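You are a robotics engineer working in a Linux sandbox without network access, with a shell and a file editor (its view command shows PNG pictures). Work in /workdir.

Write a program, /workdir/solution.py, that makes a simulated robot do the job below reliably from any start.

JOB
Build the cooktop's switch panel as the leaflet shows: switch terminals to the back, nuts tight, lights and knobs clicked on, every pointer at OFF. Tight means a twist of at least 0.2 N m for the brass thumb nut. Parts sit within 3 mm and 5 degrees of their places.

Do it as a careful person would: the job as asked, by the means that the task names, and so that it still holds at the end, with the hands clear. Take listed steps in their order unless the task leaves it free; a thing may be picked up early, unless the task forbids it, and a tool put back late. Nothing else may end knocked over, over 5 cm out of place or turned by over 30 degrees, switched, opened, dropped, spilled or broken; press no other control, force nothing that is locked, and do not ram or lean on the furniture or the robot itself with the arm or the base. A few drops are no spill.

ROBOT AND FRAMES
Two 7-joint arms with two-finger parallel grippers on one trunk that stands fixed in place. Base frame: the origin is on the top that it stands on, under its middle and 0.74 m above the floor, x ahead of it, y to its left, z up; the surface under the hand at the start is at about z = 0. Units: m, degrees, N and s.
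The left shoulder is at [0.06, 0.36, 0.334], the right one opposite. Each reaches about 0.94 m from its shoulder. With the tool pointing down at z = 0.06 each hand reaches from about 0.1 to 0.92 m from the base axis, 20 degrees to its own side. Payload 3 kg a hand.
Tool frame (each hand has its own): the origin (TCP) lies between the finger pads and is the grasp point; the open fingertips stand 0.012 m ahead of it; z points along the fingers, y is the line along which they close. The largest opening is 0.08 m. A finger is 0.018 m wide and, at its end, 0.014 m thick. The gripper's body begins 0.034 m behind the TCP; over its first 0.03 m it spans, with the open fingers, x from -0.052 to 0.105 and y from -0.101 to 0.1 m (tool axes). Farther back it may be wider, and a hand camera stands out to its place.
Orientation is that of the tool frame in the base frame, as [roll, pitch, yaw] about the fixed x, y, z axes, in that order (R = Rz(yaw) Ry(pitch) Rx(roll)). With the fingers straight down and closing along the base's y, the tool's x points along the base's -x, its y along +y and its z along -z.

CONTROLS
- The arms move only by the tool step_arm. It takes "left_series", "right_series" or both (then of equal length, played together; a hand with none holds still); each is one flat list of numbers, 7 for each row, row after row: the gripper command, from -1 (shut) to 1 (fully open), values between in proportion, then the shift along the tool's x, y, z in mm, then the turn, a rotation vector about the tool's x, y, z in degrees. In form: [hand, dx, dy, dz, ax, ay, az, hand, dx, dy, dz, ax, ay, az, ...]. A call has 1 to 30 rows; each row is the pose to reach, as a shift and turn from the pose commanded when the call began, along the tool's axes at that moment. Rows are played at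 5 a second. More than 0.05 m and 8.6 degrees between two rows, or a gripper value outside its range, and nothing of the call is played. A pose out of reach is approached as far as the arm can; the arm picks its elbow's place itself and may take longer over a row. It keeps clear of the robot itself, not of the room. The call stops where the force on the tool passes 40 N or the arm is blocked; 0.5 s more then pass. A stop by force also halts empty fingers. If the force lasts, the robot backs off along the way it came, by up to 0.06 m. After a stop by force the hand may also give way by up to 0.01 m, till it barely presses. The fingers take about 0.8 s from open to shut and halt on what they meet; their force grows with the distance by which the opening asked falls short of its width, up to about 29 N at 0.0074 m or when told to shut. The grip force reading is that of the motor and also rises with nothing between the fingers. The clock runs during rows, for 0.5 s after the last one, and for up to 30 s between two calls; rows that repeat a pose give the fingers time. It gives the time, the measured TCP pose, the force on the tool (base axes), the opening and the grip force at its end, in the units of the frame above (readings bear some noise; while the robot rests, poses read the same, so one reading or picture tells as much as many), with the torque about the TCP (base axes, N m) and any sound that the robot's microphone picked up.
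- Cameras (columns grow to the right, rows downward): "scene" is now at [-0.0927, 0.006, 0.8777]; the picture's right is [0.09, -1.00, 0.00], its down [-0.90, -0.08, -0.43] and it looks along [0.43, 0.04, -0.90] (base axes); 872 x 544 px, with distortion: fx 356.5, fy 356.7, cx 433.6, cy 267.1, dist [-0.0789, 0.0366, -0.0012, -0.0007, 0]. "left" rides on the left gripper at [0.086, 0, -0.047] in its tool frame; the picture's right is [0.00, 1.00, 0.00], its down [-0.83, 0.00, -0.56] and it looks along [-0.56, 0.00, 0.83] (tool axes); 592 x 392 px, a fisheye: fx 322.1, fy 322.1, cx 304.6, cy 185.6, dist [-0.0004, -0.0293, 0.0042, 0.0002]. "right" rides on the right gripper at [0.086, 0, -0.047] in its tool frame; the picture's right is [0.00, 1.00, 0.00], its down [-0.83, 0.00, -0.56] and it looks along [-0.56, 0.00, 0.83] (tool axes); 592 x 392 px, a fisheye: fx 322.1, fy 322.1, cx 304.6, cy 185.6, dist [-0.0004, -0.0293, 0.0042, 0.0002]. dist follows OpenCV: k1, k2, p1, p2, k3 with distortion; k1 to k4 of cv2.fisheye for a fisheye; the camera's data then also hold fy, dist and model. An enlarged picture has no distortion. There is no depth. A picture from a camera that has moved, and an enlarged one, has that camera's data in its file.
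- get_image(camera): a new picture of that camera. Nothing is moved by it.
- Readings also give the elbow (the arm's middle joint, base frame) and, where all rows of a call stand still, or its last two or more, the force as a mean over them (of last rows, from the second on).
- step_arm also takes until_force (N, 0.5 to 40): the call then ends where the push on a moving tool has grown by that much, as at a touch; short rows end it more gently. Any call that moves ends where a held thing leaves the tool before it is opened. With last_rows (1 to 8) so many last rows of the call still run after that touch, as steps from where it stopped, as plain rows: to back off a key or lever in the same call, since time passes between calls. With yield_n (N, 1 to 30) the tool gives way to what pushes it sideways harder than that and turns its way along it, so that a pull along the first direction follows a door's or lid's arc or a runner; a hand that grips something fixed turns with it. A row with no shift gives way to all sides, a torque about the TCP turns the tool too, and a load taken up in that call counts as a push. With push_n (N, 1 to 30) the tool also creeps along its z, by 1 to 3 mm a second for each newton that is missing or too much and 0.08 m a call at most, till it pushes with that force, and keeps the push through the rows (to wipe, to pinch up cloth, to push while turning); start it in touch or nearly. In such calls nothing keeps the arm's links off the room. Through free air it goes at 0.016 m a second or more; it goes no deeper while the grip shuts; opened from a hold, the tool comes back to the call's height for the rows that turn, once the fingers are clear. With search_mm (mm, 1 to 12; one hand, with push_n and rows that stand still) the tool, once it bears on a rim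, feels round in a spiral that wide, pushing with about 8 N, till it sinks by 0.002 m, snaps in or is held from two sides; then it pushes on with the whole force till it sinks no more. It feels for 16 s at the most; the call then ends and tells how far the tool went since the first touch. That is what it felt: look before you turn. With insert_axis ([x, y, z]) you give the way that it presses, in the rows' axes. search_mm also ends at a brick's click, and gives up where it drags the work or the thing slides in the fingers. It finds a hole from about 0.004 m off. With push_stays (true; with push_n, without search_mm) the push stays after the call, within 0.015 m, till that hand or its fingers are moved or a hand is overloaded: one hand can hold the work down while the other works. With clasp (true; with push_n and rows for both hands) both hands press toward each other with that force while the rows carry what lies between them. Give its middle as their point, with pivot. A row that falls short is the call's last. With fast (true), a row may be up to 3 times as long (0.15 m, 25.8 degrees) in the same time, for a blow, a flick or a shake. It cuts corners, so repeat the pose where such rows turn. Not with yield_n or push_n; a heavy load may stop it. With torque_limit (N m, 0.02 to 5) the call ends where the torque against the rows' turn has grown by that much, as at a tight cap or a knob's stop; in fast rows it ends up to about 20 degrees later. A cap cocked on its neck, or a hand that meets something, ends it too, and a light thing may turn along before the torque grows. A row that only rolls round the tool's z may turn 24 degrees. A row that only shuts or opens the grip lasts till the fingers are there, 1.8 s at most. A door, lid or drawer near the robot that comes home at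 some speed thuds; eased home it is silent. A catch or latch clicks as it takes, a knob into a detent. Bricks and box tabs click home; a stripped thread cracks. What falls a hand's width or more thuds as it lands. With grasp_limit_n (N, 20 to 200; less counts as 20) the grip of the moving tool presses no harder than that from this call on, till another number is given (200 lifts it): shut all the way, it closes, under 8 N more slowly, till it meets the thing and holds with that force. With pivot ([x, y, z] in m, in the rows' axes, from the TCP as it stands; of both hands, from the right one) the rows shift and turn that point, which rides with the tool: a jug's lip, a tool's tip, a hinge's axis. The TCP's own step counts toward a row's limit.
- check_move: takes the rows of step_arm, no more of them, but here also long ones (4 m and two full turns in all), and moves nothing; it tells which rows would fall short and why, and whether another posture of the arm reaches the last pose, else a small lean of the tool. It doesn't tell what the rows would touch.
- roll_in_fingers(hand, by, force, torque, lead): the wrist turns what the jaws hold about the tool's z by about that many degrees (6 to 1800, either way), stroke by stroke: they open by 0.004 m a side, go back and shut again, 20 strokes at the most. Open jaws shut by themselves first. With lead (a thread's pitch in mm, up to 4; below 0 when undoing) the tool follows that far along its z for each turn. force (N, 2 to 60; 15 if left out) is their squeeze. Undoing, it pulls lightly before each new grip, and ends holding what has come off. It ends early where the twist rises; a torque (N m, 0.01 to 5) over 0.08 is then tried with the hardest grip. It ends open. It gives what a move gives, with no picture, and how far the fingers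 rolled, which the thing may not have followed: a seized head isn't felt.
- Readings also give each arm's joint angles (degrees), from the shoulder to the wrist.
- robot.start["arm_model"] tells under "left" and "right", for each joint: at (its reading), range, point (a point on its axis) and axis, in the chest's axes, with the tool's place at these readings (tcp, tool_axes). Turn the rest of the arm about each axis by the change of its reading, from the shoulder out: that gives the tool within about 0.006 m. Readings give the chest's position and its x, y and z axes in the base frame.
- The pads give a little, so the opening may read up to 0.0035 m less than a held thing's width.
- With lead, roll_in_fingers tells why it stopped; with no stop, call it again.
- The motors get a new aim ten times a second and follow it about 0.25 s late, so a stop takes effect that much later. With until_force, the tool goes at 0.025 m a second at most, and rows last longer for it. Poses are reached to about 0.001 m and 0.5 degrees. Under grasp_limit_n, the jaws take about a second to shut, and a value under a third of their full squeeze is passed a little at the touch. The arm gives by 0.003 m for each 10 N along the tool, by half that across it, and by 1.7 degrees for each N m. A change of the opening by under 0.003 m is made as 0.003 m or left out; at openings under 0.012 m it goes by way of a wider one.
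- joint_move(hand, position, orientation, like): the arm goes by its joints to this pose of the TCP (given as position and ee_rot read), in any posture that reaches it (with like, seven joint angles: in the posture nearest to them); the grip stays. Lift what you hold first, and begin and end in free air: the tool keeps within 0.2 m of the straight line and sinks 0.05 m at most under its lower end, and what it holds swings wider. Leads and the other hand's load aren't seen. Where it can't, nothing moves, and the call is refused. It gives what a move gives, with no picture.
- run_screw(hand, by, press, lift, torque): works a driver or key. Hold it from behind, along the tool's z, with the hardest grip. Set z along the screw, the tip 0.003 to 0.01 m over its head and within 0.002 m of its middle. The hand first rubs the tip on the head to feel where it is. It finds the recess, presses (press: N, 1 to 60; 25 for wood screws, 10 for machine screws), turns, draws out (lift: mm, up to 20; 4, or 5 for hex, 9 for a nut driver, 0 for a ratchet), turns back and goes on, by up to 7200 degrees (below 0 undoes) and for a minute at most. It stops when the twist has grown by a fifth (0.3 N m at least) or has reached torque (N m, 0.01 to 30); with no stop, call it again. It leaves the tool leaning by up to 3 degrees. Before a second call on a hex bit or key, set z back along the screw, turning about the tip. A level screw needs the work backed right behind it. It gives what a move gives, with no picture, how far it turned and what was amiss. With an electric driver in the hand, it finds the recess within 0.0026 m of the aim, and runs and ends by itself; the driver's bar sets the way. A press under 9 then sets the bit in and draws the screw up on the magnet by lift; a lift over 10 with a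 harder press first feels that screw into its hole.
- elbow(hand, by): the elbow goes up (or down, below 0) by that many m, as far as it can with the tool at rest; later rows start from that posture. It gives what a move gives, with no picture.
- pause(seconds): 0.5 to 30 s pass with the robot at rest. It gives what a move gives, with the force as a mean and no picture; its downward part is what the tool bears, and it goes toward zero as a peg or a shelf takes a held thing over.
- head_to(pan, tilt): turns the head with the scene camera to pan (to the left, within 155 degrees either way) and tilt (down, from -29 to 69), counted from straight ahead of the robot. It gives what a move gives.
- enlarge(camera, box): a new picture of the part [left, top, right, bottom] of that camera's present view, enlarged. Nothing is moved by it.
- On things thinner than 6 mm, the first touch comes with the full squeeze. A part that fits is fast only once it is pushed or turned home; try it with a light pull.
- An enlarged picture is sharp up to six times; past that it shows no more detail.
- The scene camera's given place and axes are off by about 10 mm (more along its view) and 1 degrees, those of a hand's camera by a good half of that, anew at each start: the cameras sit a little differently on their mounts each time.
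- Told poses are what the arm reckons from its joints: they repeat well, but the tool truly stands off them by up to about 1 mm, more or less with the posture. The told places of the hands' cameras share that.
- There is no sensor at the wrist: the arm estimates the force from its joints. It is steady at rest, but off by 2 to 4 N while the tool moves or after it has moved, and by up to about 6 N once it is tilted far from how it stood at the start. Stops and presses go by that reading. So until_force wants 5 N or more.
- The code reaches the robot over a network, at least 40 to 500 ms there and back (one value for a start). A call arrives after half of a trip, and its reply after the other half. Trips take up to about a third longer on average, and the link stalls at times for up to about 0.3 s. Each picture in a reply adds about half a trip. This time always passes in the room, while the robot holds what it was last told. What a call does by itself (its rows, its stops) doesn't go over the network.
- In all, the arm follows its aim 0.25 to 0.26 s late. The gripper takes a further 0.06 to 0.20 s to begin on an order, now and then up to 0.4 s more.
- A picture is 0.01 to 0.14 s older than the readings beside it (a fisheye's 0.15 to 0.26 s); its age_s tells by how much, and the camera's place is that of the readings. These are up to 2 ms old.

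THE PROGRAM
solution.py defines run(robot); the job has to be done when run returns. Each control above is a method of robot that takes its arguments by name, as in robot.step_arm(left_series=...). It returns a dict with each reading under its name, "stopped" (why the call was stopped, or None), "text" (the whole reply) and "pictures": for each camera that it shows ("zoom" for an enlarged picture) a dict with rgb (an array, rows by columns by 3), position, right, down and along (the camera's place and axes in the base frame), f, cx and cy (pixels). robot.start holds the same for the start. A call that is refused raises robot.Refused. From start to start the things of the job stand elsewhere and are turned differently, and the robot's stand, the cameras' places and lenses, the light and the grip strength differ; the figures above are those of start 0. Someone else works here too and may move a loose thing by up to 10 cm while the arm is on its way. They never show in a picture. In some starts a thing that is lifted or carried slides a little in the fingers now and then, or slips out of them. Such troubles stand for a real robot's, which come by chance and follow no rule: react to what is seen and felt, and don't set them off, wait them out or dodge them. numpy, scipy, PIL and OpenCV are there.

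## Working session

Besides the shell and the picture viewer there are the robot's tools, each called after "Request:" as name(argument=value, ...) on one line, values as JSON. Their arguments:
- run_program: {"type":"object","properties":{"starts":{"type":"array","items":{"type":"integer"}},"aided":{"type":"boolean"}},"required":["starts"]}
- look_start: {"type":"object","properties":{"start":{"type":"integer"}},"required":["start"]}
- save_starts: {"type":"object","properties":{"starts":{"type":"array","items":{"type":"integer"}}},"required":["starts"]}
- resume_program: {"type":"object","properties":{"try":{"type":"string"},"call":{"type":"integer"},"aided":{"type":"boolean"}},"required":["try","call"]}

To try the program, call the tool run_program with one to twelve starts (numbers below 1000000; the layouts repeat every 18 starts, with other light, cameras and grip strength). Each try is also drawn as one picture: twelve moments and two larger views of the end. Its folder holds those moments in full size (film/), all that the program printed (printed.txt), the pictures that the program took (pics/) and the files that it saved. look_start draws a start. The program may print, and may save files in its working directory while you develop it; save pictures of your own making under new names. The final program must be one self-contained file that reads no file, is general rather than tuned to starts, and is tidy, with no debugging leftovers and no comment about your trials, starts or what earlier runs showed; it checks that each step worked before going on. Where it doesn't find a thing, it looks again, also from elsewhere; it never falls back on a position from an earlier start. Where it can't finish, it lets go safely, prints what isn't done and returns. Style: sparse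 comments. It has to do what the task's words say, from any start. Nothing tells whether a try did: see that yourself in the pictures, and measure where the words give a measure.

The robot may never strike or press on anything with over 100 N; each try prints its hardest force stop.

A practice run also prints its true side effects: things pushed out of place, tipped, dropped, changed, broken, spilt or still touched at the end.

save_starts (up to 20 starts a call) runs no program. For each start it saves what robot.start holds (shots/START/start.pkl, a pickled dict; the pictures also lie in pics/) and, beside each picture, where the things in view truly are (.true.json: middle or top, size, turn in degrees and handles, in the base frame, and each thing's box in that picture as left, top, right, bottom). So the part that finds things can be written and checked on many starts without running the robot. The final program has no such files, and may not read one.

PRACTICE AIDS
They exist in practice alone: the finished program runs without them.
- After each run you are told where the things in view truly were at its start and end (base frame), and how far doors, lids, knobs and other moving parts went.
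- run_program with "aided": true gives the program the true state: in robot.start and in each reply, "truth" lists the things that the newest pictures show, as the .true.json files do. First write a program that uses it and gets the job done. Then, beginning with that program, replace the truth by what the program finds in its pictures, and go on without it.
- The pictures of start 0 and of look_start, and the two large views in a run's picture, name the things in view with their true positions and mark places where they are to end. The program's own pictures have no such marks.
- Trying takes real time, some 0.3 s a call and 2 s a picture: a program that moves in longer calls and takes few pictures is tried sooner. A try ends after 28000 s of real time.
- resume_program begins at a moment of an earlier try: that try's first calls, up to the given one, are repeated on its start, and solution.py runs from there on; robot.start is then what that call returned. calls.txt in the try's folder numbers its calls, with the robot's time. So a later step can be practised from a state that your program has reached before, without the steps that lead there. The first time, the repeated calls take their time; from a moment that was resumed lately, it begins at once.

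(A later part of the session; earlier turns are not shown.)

```bash
cd /workdir; ls; ls dev runs; wc -l dev/*.py
```

```text
dev
pics
runs
shots
solution.py
start0
dev:
__pycache__
ba0.py
ba1.py
body.py
cal0.npy
cal0.pkl
core.py
geo.py
job.py
kin.py
last.sh
lib0.py
m.py
mech.py
mont.py
ov.py
panels.pkl
parts.py
plan.py
scenecal.pkl
sight.py
t_core.py
t_find.py
t_plan.py
t_scenecal.py
tri.py
tru.py
view.py

runs:
002_start0
003_start0
004_start13
005_start13
006_start0
007_start0
008_start1
009_start1
010_start0
011_start0
012_start0
013_start0
014_start11
015_start11
016_start0
017_start0
018_start0
019_start0
020_start0
021_start0
022_start0
023_start0
024_start0
025_start0
026_start0
027_start0
027_start1
027_start2
028_start10
028_start13
028_start15
028_start3
028_start4
028_start5
028_start7
028_start8
028_start9
    51 dev/ba0.py
    24 dev/ba1.py
    27 dev/body.py
   359 dev/core.py
    50 dev/geo.py
   330 dev/job.py
    34 dev/kin.py
    67 dev/lib0.py
    40 dev/m.py
    74 dev/mech.py
    17 dev/mont.py
    14 dev/ov.py
   198 dev/parts.py
   105 dev/plan.py
   269 dev/sight.py
    11 dev/t_core.py
    37 dev/t_find.py
    22 dev/t_plan.py
    17 dev/t_scenecal.py
    19 dev/tri.py
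    20 dev/tru.py
   187 dev/view.py
  1972 total
```

```bash
cd /workdir; cat dev/core.py
```

```text
"""Builds the cooktop's switch panel.

Lengths are in mm, angles in degrees, poses 4x4 matrices in the base frame.
A part's frame has x to its back, y to its left and z up.
"""
import functools
import itertools

import cv2
import numpy as np
from numpy.linalg import inv, norm
from scipy.optimize import least_squares
from scipy.spatial import cKDTree
from scipy.spatial.transform import Rotation


class Trouble(Exception):
    """A step did not work."""


# ---------------------------------------------------------------- geometry

def spin(axis, angle):
    a = np.radians(angle)
    k = "xyz".index(axis)
    i, j = (k + 1) % 3, (k + 2) % 3
    m = np.zeros(np.shape(a) + (3, 3))
    m[..., k, k] = 1
    m[..., i, i] = m[..., j, j] = np.cos(a)
    m[..., j, i] = np.sin(a)
    m[..., i, j] = -np.sin(a)
    return m


def pose_of(position, axes):
    pose = np.eye(4)
    pose[:3, :3], pose[:3, 3] = axes, position
    return pose


def shift(x=0.0, y=0.0, z=0.0):
    return pose_of((x, y, z), np.eye(3))


def turn(axis, angle):
    return pose_of((0, 0, 0), spin(axis, angle))


def twist(v):
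    return pose_of(v[:3], Rotation.from_rotvec(v[3:], degrees=True).as_matrix())


def untwist(pose):
    return np.r_[pose[:3, 3], Rotation.from_matrix(pose[:3, :3]).as_rotvec(degrees=True)]


def apart(a, b):
    v = untwist(inv(a) @ b)
    return norm(v[:3]), norm(v[3:])


def between(a, b, count):
    v = untwist(inv(a) @ b)
    return [a @ twist(v * (i + 1) / count) for i in range(count)]


def carry(pose, points):
    return np.asarray(points, float) @ pose[:3, :3].T + pose[:3, 3]


def heading(v):
    return np.degrees(np.arctan2(v[1], v[0]))


def lattice(xs, ys, zs, step=8):
    ticks = [np.linspace(a, b, int(np.ceil((b - a) / step)) + 1) for a, b in (xs, ys, zs)]
    return np.stack(np.meshgrid(*ticks), -1).reshape(-1, 3)


def circle(radius, z, x=0.0, y=0.0, count=24):
    a = np.linspace(0, 2 * np.pi, count, endpoint=False)
    return np.stack([x + radius * np.cos(a), y + radius * np.sin(a), z + 0 * a], 1)


DOWN = np.diag([-1.0, 1, -1, 1])


# -------------------------------------------------------------------- arms

def beads(link, a, b, radius, count):
    return [(link, *p, radius) for p in np.linspace(a, b, count)]


LIMITS = np.array([[-164, 164], [-99, 99], [-164, 164], [6, 174], [-164, 164], [-33, 179], [-209, 119]])
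UPPER_ARM, FOREARM, WRIST = np.array([[82.5, 0, 316], [-82.5, 0, 384], [-88, 0, 207]])

# Balls that fill an arm: link, centre in the link's frame, radius.
BODY = np.array(
    beads(0, (0, 0, -310), (0, 0, -200), 76, 4) + beads(0, (-70, -22, -300), (-70, 22, -300), 80, 2)
    + beads(1, (0, 0, -160), (0, -70, 0), 60, 5)
    + beads(2, (0, 70, 0), (0, 0, 170), 60, 5) + beads(2, (0, 0, 0), (0, 0, 80), 60, 2)
    + beads(3, (-82, 0, -110), (0, 55, 0), 60, 4) + beads(4, (0, -55, 0), (-82, 0, 110), 60, 4)
    + beads(5, (0, 0, -230), (0, 40, -170), 57, 2) + beads(5, (0, 75, -140), (0, 85, -50), 35, 3)
    + beads(5, (0, 30, 0), (0, 70, 0), 55, 2)
    + beads(6, (0, 0, 0), (-88, 0, -30), 55, 3) + beads(6, (-88, 0, 20), (-88, 0, 65), 47, 2)
    + beads(7, (0, -60, -122), (0, 0, -122), 30, 2) + beads(7, (0, -72, -68), (0, 72, -68), 34, 5)
    + beads(7, (-40, -80, -57), (-40, 80, -57), 14, 7) + beads(7, (50, 0, -85), (91, 0, -58), 17, 2)
    + beads(7, (0, -42, 0), (0, 42, 0), 13, 4))


def hand_boxes(opening):
    """The hand as boxes in the tool frame: lower and upper corners, and the margin to keep."""
    y = opening / 2
    boxes = [(-9, y, -8, 9, y + 14, 12, 1.5), (-10, y + 2, -34, 10, y + 24, -8, 1),
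             (-9, -y - 14, -8, 9, -y, 12, 1.5), (-10, -y - 24, -34, 10, -y - 2, -8, 1),
             (-23, -90, -50, 21, 90, -34.5, 2), (-18, -100, -50, 18, 100, -38, 2), (-52, -102, -100, 33, 102, -46, 3),
             (30, -8, -100, 80, 8, -62, 3), (75, -14, -75, 104, 14, -46, 3)]
    boxes = np.array(boxes)
    return boxes[:, :3], boxes[:, 3:6], boxes[:, 6]


class Arm:
    def __init__(self, side, reply):
        self.side = side
        self.outward = 1 if side == "left" else -1
        self.shoulder = np.array([60, 360 * self.outward, 334.3])
        self.sense = np.array([-self.outward, 1] * 3 + [-self.outward])
        self.body = BODY
        self.read(reply)
        self.aim, self.opening, self.parked = self.pose, 80, False

    def read(self, reply):
        def get(name):
            return np.array(reply[f"{self.side}_{name}"], float)

        self.joints, self.gap, self.force = get("joint angles"), get("finger_gap") * 1000, get("ft_force")
        self.pose = pose_of(get("position") * 1000,
                            Rotation.from_euler("xyz", get("ee_rot"), degrees=True).as_matrix())

    def bear(self, points):
        """Counts these points (tool frame) as part of the hand."""
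        self.body = np.vstack([BODY] + [np.r_[7, p, 4] for p in points])

    def links(self, joints):
        q = np.asarray(joints, float) * self.sense
        axes = [spin("z", 0 * q[..., 0])]
        for i, axis in enumerate("zyzyzyz"):
            axes.append(axes[-1] @ spin(axis, q[..., i]))
        shoulder = self.shoulder + 0 * q[..., :3]
        elbow = shoulder + axes[3] @ UPPER_ARM
        wrist = elbow + axes[4] @ FOREARM
        origins = [shoulder] * 3 + [elbow] * 2 + [wrist] * 2 + [wrist + axes[6] @ WRIST]
        return np.stack(origins, -2), np.stack(axes, -3)

    def tool(self, joints):
        origins, axes = self.links(joints)
        return pose_of(origins[7], axes[7])

    def lowest(self, pose):
        hand = self.body[self.body[:, 0] == 7]
        return (carry(pose, hand[:, 1:4])[:, 2] - hand[:, 4]).min()

    def balls(self, joints):
        origins, axes = self.links(joints)
        link = self.body[:, 0].astype(int)
        return origins[..., link, :] + (axes[..., link, :, :] @ self.body[:, 1:4, None])[..., 0]

    def solve(self, pose):
        """All postures that reach a pose, in steps of the last joint."""
        q7 = np.arange(LIMITS[6, 0] + 3, LIMITS[6, 1] - 2, 2.5) * self.sense[6]
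        r6 = pose[:3, :3] @ spin("z", -q7)
        v6 = np.einsum("nji,nj->ni", r6, self.shoulder - pose[:3, 3] + r6 @ WRIST)
        a, b = norm(UPPER_ARM), norm(FOREARM)
        found = []
        with np.errstate(invalid="ignore"):
            q4 = np.degrees(np.arccos(((v6 ** 2).sum(1) - a * a - b * b) / (2 * a * b))
                            + np.arctan2(UPPER_ARM[0], UPPER_ARM[2]) - np.arctan2(FOREARM[0], FOREARM[2]))
            v4 = -FOREARM - spin("y", -q4) @ UPPER_ARM
            for s, t in itertools.product((1, -1), repeat=2):
                q6 = np.degrees(s * np.arccos(v4[:, 2] / np.hypot(v6[:, 0], v6[:, 2]))
                                - np.arctan2(v6[:, 0], v6[:, 2]))
                q5 = heading(v4.T) - heading(np.einsum("nij,nj->in", spin("y", q6), v6))
                r3 = r6 @ spin("y", -q6) @ spin("z", -q5) @ spin("y", -q4)
                q1, q3 = heading(t * r3[:, :, 2].T), heading(t * r3[:, 2].T * [[-1], [1], [0]])
                q = np.stack([q1, t * np.degrees(np.arccos(r3[:, 2, 2])), q3, q4, q5, q6], 1)
                found.append(np.c_[(q + 180) % 360 - 180, q7] * self.sense)
        found = np.vstack(found)
        return found[((found > LIMITS[:, 0] + 1.5) & (found < LIMITS[:, 1] - 1.5)).all(1)]


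def strain(joints):
    """How awkward postures are."""
    room = np.minimum(joints - LIMITS[:, 0], LIMITS[:, 1] - joints)
    return (np.maximum(np.array([15, 15, 15, 8, 15, 10, 20]) - room, 0).sum(1) * 3
            + abs(joints) @ [0.05, 0, 0.25, 0, 0.3, 0, 0] + np.maximum(80 - joints[:, 3], 0))


def gaps(a, a_radii, b, b_radii):
    d = (a ** 2).sum(-1)[..., :, None] + (b ** 2).sum(-1)[..., None, :] - 2 * a @ np.swapaxes(b, -1, -2)
    return (np.sqrt(np.maximum(d, 0)) - a_radii[:, None] - b_radii).min((-1, -2))


# ------------------------------------------------------------------ motion

POLE = np.array(beads(0, (0, 0, 0), (-93, 0, 880), 26, 30) + beads(0, (0, 0, 10), (0, 0, 30), 46, 2)
                + beads(0, (0, 0, 103), (68, 0, 103), 16, 5))
TRAVEL_FLOOR = 82


class Motion:
    """Moves the arms, clear of each other and of the known surroundings."""

    def __init__(self, robot):
        self.robot = robot
        self.arms = [Arm(side, robot.start) for side in ("left", "right")]
        self.walls = cKDTree([[0, 0, -1000]])
        self.random = np.random.default_rng(0)
        self.snapped = False

    def other(self, arm):
        return self.arms[arm is self.arms[0]]

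    def call(self, control, **args):
        try:
            reply = getattr(self.robot, control)(**args)
        except self.robot.Refused as refusal:
            raise Trouble(f"{control} was refused: {refusal}") from None
        if "left_position" in reply:
            for arm in self.arms:
                arm.read(reply)
        self.snapped |= "snap" in reply["text"].partition("heard:")[2]
        return reply

    def slack(self, arm, joints, floor=None, beside=None, reaching=False):
        """The clearance of each posture, less the margins; a reaching hand is checked elsewhere."""
        other = self.other(arm)
        at, link, radii = arm.balls(joints), arm.body[:, 0], arm.body[:, 4]
        inner, outer, moving, hand = link <= 2, link >= 5, link >= 2, link == 7
        low, exposed = at[..., 2] - radii, moving & ~(hand & reaching)
        extra = 0 if floor is None else 8
        slack = [gaps(at[:, outer], radii[outer], at[:, inner], radii[inner]) - 18,
                 gaps(at[:, moving], radii[moving], other.balls(other.joints if beside is None else beside),
                      other.body[:, 4]) - 18 - extra,
                 gaps(at[:, moving], radii[moving], POLE[:, 1:4], POLE[:, 4]) - 12 - extra,
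                 (self.walls.query(at[:, exposed], distance_upper_bound=130)[0] - radii[exposed]).min(1) - 14 - extra,
                 low[:, moving & ~hand].min(1) - 45]
        if floor is not None:
            slack.append(low[:, moving].min(1) - floor)
        return np.min(slack, 0)

    def postures(self, arm, poses, beside=None):
        """The cost and first posture of the easiest way to follow poses; None if there is none."""
        costs = last = None
        for pose in poses[::-1]:
            joints = arm.solve(pose)
            cost = strain(joints)
            if last is not None and len(joints):
                change = abs(joints[:, None] - last).max(2)
                cost += (costs + 0.5 * change + np.where(change > 45, np.inf, 0)).min(1)
            best = [i for i in np.argsort(cost)[:70] if np.isfinite(cost[i])]
            if not best:
                return None
            slack = self.slack(arm, joints[best], beside=beside, reaching=pose is not poses[0])
            if slack.max() < 0:
                return None
            last, costs = joints[best][slack >= 0], (cost[best] + 2 * np.maximum(15 - slack, 0))[slack >= 0]
        costs = costs / len(poses) + 0.05 * abs(last - arm.joints).max(1)
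        return costs.min(), last[costs.argmin()]

    def route(self, arm, goal):
        ends = np.array([arm.joints, goal])
        excused = np.minimum(self.slack(arm, ends, TRAVEL_FLOOR), 0) - 2

        def free(a, b):
            joints = np.linspace(a, b, int(abs(a - b).max() / 2.5) + 2)
            least = np.minimum((excused + 0.4 * abs(joints[:, None] - ends).max(2)).min(1), 0)
            return (self.slack(arm, joints, TRAVEL_FLOOR) >= least).all()

        if free(*ends):
            return [goal]
        trees = [[[ends[0]]], [[ends[1]]]]
        for i in range(1500):
            via = ends[0] + self.random.choice([0, 1, self.random.random()]) * (ends[1] - ends[0])
            via += self.random.normal([0, -8, 0, -12, 0, 10, 0], 6 + i / 12)
            via = np.clip(via, LIMITS[:, 0] + 6, LIMITS[:, 1] - 6)
            if self.slack(arm, via[None], TRAVEL_FLOOR)[0] < 10:
                continue
            joined = []
            for tree in trees:
                path = min(tree, key=lambda p: norm(p[-1] - via))
                if free(path[-1], via):
                    tree.append(path + [via])
                    joined.append(path)
            if len(joined) == 2:
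                path, short = joined[0] + [via] + joined[1][::-1], [0]
                while short[-1] < len(path) - 1:
                    k = short[-1]
                    short.append(next(j for j in range(len(path) - 1, k, -1) if j == k + 1 or free(path[k], path[j])))
                return [path[k] for k in short[1:]]
        raise Trouble(f"no clear way for the {arm.side} arm")

    def swing(self, arm, goal, pose=None, depth=0):
        """One joint move, halved while it is refused or the tool would stray from the straight line."""
        way = arm.links(np.linspace(arm.joints, goal, 21))[0][:, 7]
        stray = norm(way - np.linspace(way[0], way[-1], 21), axis=1).max()
        pose = arm.tool(goal) if pose is None else pose
        reply = None
        if depth == 3 or (stray < 130 and way[:, 2].min() > way[[0, -1], 2].min() - 30):
            angles = Rotation.from_matrix(pose[:3, :3]).as_euler("xyz", degrees=True)
            try:
                reply = self.call("joint_move", hand=arm.side, position=(pose[:3, 3] / 1000).tolist(),
                                  orientation=angles.tolist(), like=goal.tolist())
            except Trouble:
                if depth == 3:
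                    raise
        if reply is None:
            self.swing(arm, (arm.joints + goal) / 2, None, depth + 1)
            return self.swing(arm, goal, pose, depth + 1)
        arm.aim = pose
        if reply["stopped"] or apart(arm.pose, pose)[0] > 4:
            arm.aim = arm.pose
            raise Trouble(f"the {arm.side} arm was stopped on its way: {reply['stopped']}")

    def travel(self, arm, goal, pose=None):
        arm.parked = False
        for via in self.route(arm, goal):
            self.swing(arm, via, pose if via is goal else None)

    def series(self, arm, poses):
        back = inv(arm.aim)
        return {f"{arm.side}_series": [float(v) for p in poses for v in (arm.opening / 40 - 1, *untwist(back @ p))]}

    def reachable(self, arm, poses):
        return "fall short" not in self.call("check_move", **self.series(arm, poses))["text"]

    def glide(self, arm, *goals, speed=120, **options):
        """Straight moves through the goals; True if the last one was reached."""
        poses = [arm.aim]
        for goal in goals:
            length, angle = apart(poses[-1], goal)
            poses += between(poses[-1], goal, int(max(length * 5 / speed, angle / 8)) + 1)
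        for i in range(1, len(poses), 30):
            rows = poses[i:i + 30]
            reply = self.call("step_arm", **self.series(arm, rows), **options)
            length, angle = apart(arm.pose, rows[-1])
            if reply["stopped"] or length > 3 or angle > 2.5:
                arm.aim = arm.pose
                return False
            arm.aim = rows[-1]
        return True

    def grip(self, arm, opening):
        arm.opening = opening
        self.call("step_arm", **self.series(arm, [arm.aim]))

    def press(self, arm, force, rows=3, **options):
        reply = self.call("step_arm", **self.series(arm, [arm.aim] * rows), push_n=force, **options)
        arm.aim = arm.pose
        return reply["text"]
```

```bash
cd /workdir; cat dev/parts.py dev/plan.py
```

```text
from core import *


# ------------------------------------------------------------------- parts

class Solid:
    """A convex prism; without height it is a marking."""

    def __init__(self, corners, low, top, pose=np.eye(4)):
        self.corners, self.low, self.top, self.pose = np.array(corners, float), low, top, pose
        self.sides = np.roll(self.corners, -1, 0) - self.corners
        self.normals = self.sides[:, ::-1] * [1, -1] / norm(self.sides, axis=1)[:, None]

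    def moved(self, pose):
        return Solid(self.corners, self.low, self.top, pose @ self.pose)

    def rim(self, step, trim=0.0):
        """Points along the outline, and the side that each lies on."""
        lengths = norm(self.sides, axis=1)
        counts = np.clip(np.round(lengths / step), 1, 60).astype(int)
        side = np.repeat(np.arange(len(counts)), counts)
        share = np.concatenate([(np.arange(n) + 0.5) / n for n in counts])
        share = 0.5 + (share - 0.5) * np.maximum(1 - 2 * trim / lengths[side], 0)
        return self.corners[side] + share[:, None] * self.sides[side], side

    def cloud(self):
        rim = self.corners[::2] if len(self.corners) > 4 else np.vstack([self.corners, self.rim(9)[0]])
        middle = rim.mean(0)
        rings = np.linspace(1, 0, int(np.ptp(rim, axis=0).min() / 20) + 1, endpoint=False)
        points = [raised(middle + share * (rim - middle), self.top) for share in rings[1:]]
        points += [raised(rim, z) for z in np.linspace(self.top, self.low, int((self.top - self.low + 6) / 10) + 1)]
        return carry(self.pose, np.vstack(points))

    def edges(self, eye):
        """Points on the edges that face an eye, and their directions."""
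        eye = carry(inv(self.pose), eye)
        facing = ((eye[:2] - self.corners) * self.normals).sum(1) > 0
        rim, side = self.rim(2, 1.5)
        ways = raised(self.normals[side, ::-1] * [-1, 1], 0)
        points = [raised(rim, self.top)]
        if self.top - self.low > 2:
            heights = np.arange(self.low + 1.5, self.top - 1, 1.5)
            upright = [np.r_[c, z] for c in self.corners[facing != np.roll(facing, 1)] for z in heights]
            points += [raised(rim, self.low), np.reshape(upright, (-1, 3))]
            ways = np.vstack([ways, ways, np.tile([0, 0, 1], (len(upright), 1))])
        return carry(self.pose, np.vstack(points)), ways @ self.pose[:3, :3].T

    def hides(self, eye, points, grown=-0.15):
        back = inv(self.pose)
        eye, points = carry(back, eye), carry(back, points)
        normals = np.vstack([raised(self.normals, 0), [[0, 0, 1], [0, 0, -1]]])
        limits = np.r_[(self.normals * self.corners).sum(1), self.top, -self.low] + grown
        rate = (points - eye) @ normals.T + 1e-9
        reach = (limits - normals @ eye) / rate
        enter, leave = np.where(rate < 0, reach, 0).max(1), np.where(rate > 0, reach, 1).min(1)
        return enter < np.minimum(leave, 1)


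def raised(points, z):
    return np.c_[points[:, :2], np.full(len(points), z)]


def box(xs, ys, zs):
    return Solid([(xs[0], ys[0]), (xs[1], ys[0]), (xs[1], ys[1]), (xs[0], ys[1])], *zs)


def drum(radius, zs, x=0.0, y=0.0):
    return Solid(circle(radius * 1.005, 0, x, y, 32)[:, :2], *zs)


def discs(radii, z, x=0.0, y=0.0, count=12):
    return np.vstack([circle(radius, z, x, y, count) for radius in radii])


def around(xs, ys, step):
    return raised(box(xs, ys, (0, 0)).rim(step)[0], 0)


def area(xs, ys, z, step):
    return lattice(xs, ys, (z, z), step)


class Grasp:
    """The pads' lowest bumps at a point of the part; fits: it can be mounted from this grasp."""

    def __init__(self, point, width, fits, yaw, lean, offset, room):
        self.width, self.fits, self.opening = width, fits, width + room
        self.cost = abs(lean) + 3 * abs(offset) + 2 * (16 - room) + 3 * abs(point[0])
        self.pose = (shift(*point) @ turn("z", yaw) @ shift(offset) @ DOWN @ turn("y", lean)
                     @ shift(5.5 * np.sign(lean), 0, -8.4))


def holds(point, width, fits, yaws, leans=(0,), offsets=(0,)):
    return [Grasp(point, width, fits, *how) for how in itertools.product(yaws, leans, offsets, (16, 7))]


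class Kind:
    """A sort of part as it rests, with its frame under its middle.

    looks: patches of (colour, weight, points) by which it is found; the first is the most striking.
    body: the frame by which it is mounted.
    """

    def __init__(self, name, solids, looks=(), grasps=(), symmetric=False, body=np.eye(4)):
        self.name, self.solids, self.looks, self.symmetric, self.body = name, solids, looks, symmetric, body
        self.grasps = sorted(grasps, key=lambda grasp: grasp.cost)
        self.cloud = np.vstack([solid.cloud() for solid in solids if solid.top > solid.low])
        low, high = self.cloud.min(0), self.cloud.max(0)
        self.middle, self.half, self.height = (low + high)[:2] / 2, (high - low)[:2] / 2, high[2]


ANY_YAW = range(0, 360, 30)
BOTH_WAYS = (0, 180)
LEANS = (0, -15, 15, -25, 30, -35, 45)
SEATS, POSTS, LAMPS = (99, 33, -33, -99), (152, -152), {"red": 66, "orange": -66}
TERMINALS = (-13.5, -4.5, 4.5, 13.5)

SWITCH = Kind(
    "switch",
    [box((-22, 22), (-20, 20), (0, 23.6)), box((-19, 19), (-17, 17), (24, 25.6)), drum(4.8, (25.6, 31)),
     drum(3, (32, 51))] + [box((22, 31), (y - 3, y + 3), (16.9, 17.7)) for y in TERMINALS],
    [("grey", 1, np.vstack([around((-16, 16), (-14, 14), 4), around((-11, 11), (-10, 10), 5)]) + [0, 0, 25.6]),
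     ("solid", 1, around((-20.5, 20.5), (-18.5, 18.5), 4) + [0, 0, 24]),
     ("bench", 1.5, np.vstack([area((-25, -25), (-20, 20), 0, 5), area((-22, 22), (-23, -23), 0, 5),
                               area((-22, 22), (23, 23), 0, 5)])),
     ("brass", 0.1, np.array([(x, y, 17.7) for x in (26, 28, 30) for y in TERMINALS]))],
    holds((0, 0, 15), 40, True, BOTH_WAYS, LEANS) + holds((0, 0, 40), 6, False, ANY_YAW, LEANS))
PLATE = Kind(
    "plate",
    [box((-29, 29), (-170, 170), (0, 3))] + [drum(5.7, (3, 3), 0, y) for y in SEATS]
    + [drum(3.5, (3, 3), 0, y) for y in POSTS] + [drum(r, (3, 3), 17, y) for y in LAMPS.values() for r in (4.2, 9)],
    [("red", 0.3, discs([8], 3, 17, 66)), ("grey", 2, around((-25, 25), (-165, 165), 16) + [0, 0, 3]),
     ("bench", 2, around((-34, 34), (-176, 176), 16))],
    [grasp for z in (-3.5, 1.5, 4.4) for grasp in holds((0, 0, z), 58, True, (90, 270), offsets=(0, -8, 8, -16, 16))])
NUT = Kind(
    "nut", [drum(12.4, (4, 15)), drum(7, (0, 4)), drum(3.3, (15, 15))],
    [("brass", 1, discs([6.5, 10], 15)), ("bench", 1.5, discs([16], 0, count=24))],
    holds((0, 0, 7), 25, True, ANY_YAW) + holds((0, 0, 7), 25, False, ANY_YAW, LEANS[1:], (0, -5, 5)), True)
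RING = Kind(
    "ring", [drum(21, (0, 8.3)), drum(5.5, (9, 9))],
    [("black", 1.5, discs([9, 14, 18.5], 9)), ("bench", 1.5, discs([24.5], 0, count=24))],
    holds((0, 0, 5.6), 42, True, ANY_YAW)
    + holds((0, 0, 6.2), 42, False, range(0, 360, 15), LEANS[1:], (0, -6, 6, -11, 11)), True)
KNOB = Kind(
    "knob", [drum(18.5, (0, 5.5)), box((-17.5, 17.5), (-5, 5), (8, 23.7)), box((4, 16), (-1.5, 1.5), (24, 24))],
    [("grey", 0.7, discs([9, 13, 16.5], 7)), ("bench", 1.5, discs([22], 0, count=24)),
     ("red", 0.4, area((6, 14), (0, 0), 24, 2)), ("grey", 0.3, area((-14, 1), (-2.5, 2.5), 24, 5))],
    holds((0, 0, 15), 10, True, BOTH_WAYS) + holds((0, 0, 16), 10, False, BOTH_WAYS, LEANS[1:], (0, -8, 8))
    + holds((0, 0, 5), 37, False, ANY_YAW))
LIGHT = Kind(
    "light", [drum(6.5, (0, 10)), drum(4, (-13.5, 0))],
    [("lamp", 1.5, discs([1.5, 4.5], 10.5, count=8)), ("bench", 1.5, discs([10], 0))],
    holds((0, 0, 5.6), 13, True, ANY_YAW), True)
LYING = shift(5.25, 0, 6.5) @ turn("y", -90)
LYING_LIGHT = Kind(
    "light", [solid.moved(LYING) for solid in LIGHT.solids],
    [("lamp", 1, area((-3.5, 3.5), (-4, 4), 8, 3)), ("grey", 0.7, area((8, 17), (-2, 2), 7, 3)),
     ("bench", 1, around((-9, 23), (-10, 10), 4))],
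    holds((0, 0, 6.5), 13, True, [180], [46]) + holds((0, 0, 6.3), 13, False, BOTH_WAYS, LEANS)
    + holds((7, 0, 5.6), 24.5, False, (90, 270)), True, LYING)
PANEL = Kind(
    "panel",
    [box((-36, 36), (-175, 175), (13, 14.5))] + [box((-17, 17), (y - 17, y + 17), (15.3, 15.3)) for y in SEATS]
    + [box((-50, 50), (-194.5, 194.5), (10, 11.5))]
    + [solid for y in POSTS for solid in (drum(8.4, (14.5, 41.7), 0, y), drum(3, (41.7, 56.5), 0, y))],
    [("brown", 1, area((-12, 12), (87, 111), 15, 8)), ("brown", 1, area((-12, 12), (-45, -21), 15, 8)),
     ("grey", 2, around((-31, 31), (-170, 170), 16) + [0, 0, 14.5]),
     ("grey", 1, area((-28, 28), (168, 168), 14.5, 7)), ("grey", 1, area((-28, 28), (-168, -168), 14.5, 7)),
     ("wood", 2, around((-43, 43), (-185, 185), 16) + [0, 0, 11.5])])
HOLDER = Kind(
    "holder", [box((-18, 18), (-40, 40), (0, 20))] + [drum(5, (20, 20), 0, y) for y in (-22, 22)],
    [("hole", 1, discs([2.5], 20, 0, 22, 6)), ("hole", 1, discs([2.5], 20, 0, -22, 6)),
     ("wood", 3, around((-14, 14), (-36, 36), 8) + [0, 0, 20])])
REST = Kind("plate rest", [box((-35, 35), (y - 6, y + 6), (0, 16)) for y in (-123, 123)]
            + [box((-8, 8), (-131, 131), (0, 10))])
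SHEET = turn("y", 29 - 90)
LEAFLET = Kind(
    "leaflet", [box((0, 303), (-210, 210), (-1, 0)).moved(SHEET)],
    [("grey", 2, carry(SHEET, area((5, 125), (-204, 204), 0, 30))),
     ("wood", 2, area((-5, -5), (-200, 200), 0, 15)),
     ("wood", 1, np.vstack([carry(SHEET, area((0, 30), (y, y), 0, 10)) for y in (-217, 217)]))])


class Part:
    def __init__(self, kind, pose, colour="", score=1.0, fixed=False):
        self.kind, self.pose, self.colour, self.score, self.fixed = kind, pose, colour, score, fixed

    @property
    def spot(self):
        return self.pose[:2, 3]

    @property
    def name(self):
        return f"{self.colour} {self.kind.name}".strip()

    @property
    def solids(self):
        return [solid.moved(self.pose) for solid in self.kind.solids]
from parts import *


# ---------------------------------------------------------------- planning

PARKED = np.array([-75.0, -12, 0, 108, 0, 72, 0])
STOWED = np.array([-10.0, -62, 0, 132, 0, 120, 0])

# In the panel's frame: the work area, the wall and the neighbouring work places, the scrap tray.
WORK_X, WORK_Y = (-340, 440), (-600, 480)
ROOM = np.vstack([lattice((495, 495), (-1500, 1500), (0, 900), 30)]
                 + [lattice(xs, ys, zs, 30) for ys in ((680, 1500), (-1500, -680))
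                    for xs, zs in (((-300, 230), (40, 40)), ((230, 230), (0, 320)), ((230, 495), (320, 320)))])
TRAY = area((-80, 190), (485, 620), 32, 10)


class Way:
    """How an arm gets down to a pose: the posture to hover in, and the poses from there on."""

    def __init__(self, arm, cost, joints, poses):
        self.arm, self.cost, self.joints, self.poses = arm, cost, joints, poses


def cheapest(ways):
    return min((way for way in ways if way), key=lambda way: way.cost, default=None)


class Planner(Motion):
    def __init__(self, robot):
        super().__init__(robot)
        self.parts = []
        self.clutter = np.zeros((0, 3))
        self.barred = []

    def furnish(self, panel, leaflet):
        sheet = leaflet @ SHEET
        self.walls = cKDTree(np.vstack([carry(panel, ROOM), carry(sheet, area((0, 303), (-210, 210), 0, 15))]))
        self.clutter = np.vstack([carry(panel, TRAY), carry(sheet, area((-4, 220), (-216, 216), 6, 8))])

    def cloud(self, without=None):
        return np.vstack([self.clutter] + [carry(p.pose, p.kind.cloud) for p in self.parts if p is not without])

    def parking(self, arm, spot):
        """A rest posture, with the shoulder's housing turned aside from work nearby."""
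        towards = spot[:2] - arm.shoulder[:2]
        if norm(towards) > 260:
            return arm.joints if arm.parked else PARKED
        first = np.clip(-arm.outward * heading(towards), -60, 75)
        if arm.parked and abs(arm.joints[0] - first) < 25:
            return arm.joints
        return np.r_[first, -12, PARKED[0] - first, PARKED[3:]]

    def enter(self, way):
        """Takes an arm to the start of its way; a way that fails is not offered again."""
        other = self.other(way.arm)
        rest = self.parking(other, way.poses[-1][:3, 3])
        try:
            if rest is not other.joints:
                if self.slack(other, rest[None])[0] < 0:
                    self.travel(way.arm, PARKED)
                self.travel(other, rest)
                other.parked = True
            self.travel(way.arm, way.joints, way.poses[0])
            if len(way.poses) > 1 and not self.reachable(way.arm, way.poses[1:]):
                raise Trouble(f"the {way.arm.side} arm would fall short")
        except Trouble:
            self.barred.append(way)
            raise

    def way_along(self, arm, poses, cost=0):
        if any(way.arm is arm and max(apart(way.poses[0], poses[0])) < 6 for way in self.barred):
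            return None
        found = self.postures(arm, poses, self.parking(self.other(arm), poses[-1][:3, 3]))
        return found and Way(arm, found[0] + cost + 20 * arm.parked, found[1], poses)

    @staticmethod
    def hand_clear(poses, opening, cloud):
        low, high, margin = hand_boxes(opening)
        corners = np.array([c for pair in zip(low, high) for c in itertools.product(*zip(*pair))])
        if carry(poses[-1], corners)[:, 2].min() < 0.7:
            return False
        cloud = cloud[norm(cloud[:, :2] - poses[-1][:2, 3], axis=1) < 220]
        for a, b in zip(poses[::-1], poses[-2::-1]):
            for pose in [a] + between(a, b, 4)[:-1]:
                points = carry(inv(pose), cloud)
                points = points[(abs(points - [26, 0, -44]) < [84, 107, 60]).all(1)][:, None]
                if (norm(np.maximum(np.maximum(low - points, points - high), 0), axis=2) < margin).any():
                    return False
        return True

    def way_to(self, arm, tool, opening, cloud, rise=30):
        """From above, or slanting in where the robot's own body is in the way."""
        if norm(tool[:3, 3] - arm.shoulder) > 960:
            return None
        lift = max(TRAVEL_FLOOR + 8 - arm.lowest(tool), rise + 10)
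        outward = min((tool[:2, 3] - c for c in [a.shoulder[:2] for a in self.arms] + [np.zeros(2)]), key=norm)
        options = [(0, rise, 0)]
        if norm(outward) < 260:
            options += [(70, rise, 15)] + [(90, 12, 30)] * (tool[2, 3] < 32)
        for away, near, penalty in options:
            poses = [shift(*(outward / norm(outward) * away), lift) @ tool, shift(z=near) @ tool, tool]
            way = self.hand_clear(poses, opening, cloud) and self.way_along(arm, poses, penalty)
            if way:
                return way
        return None
```

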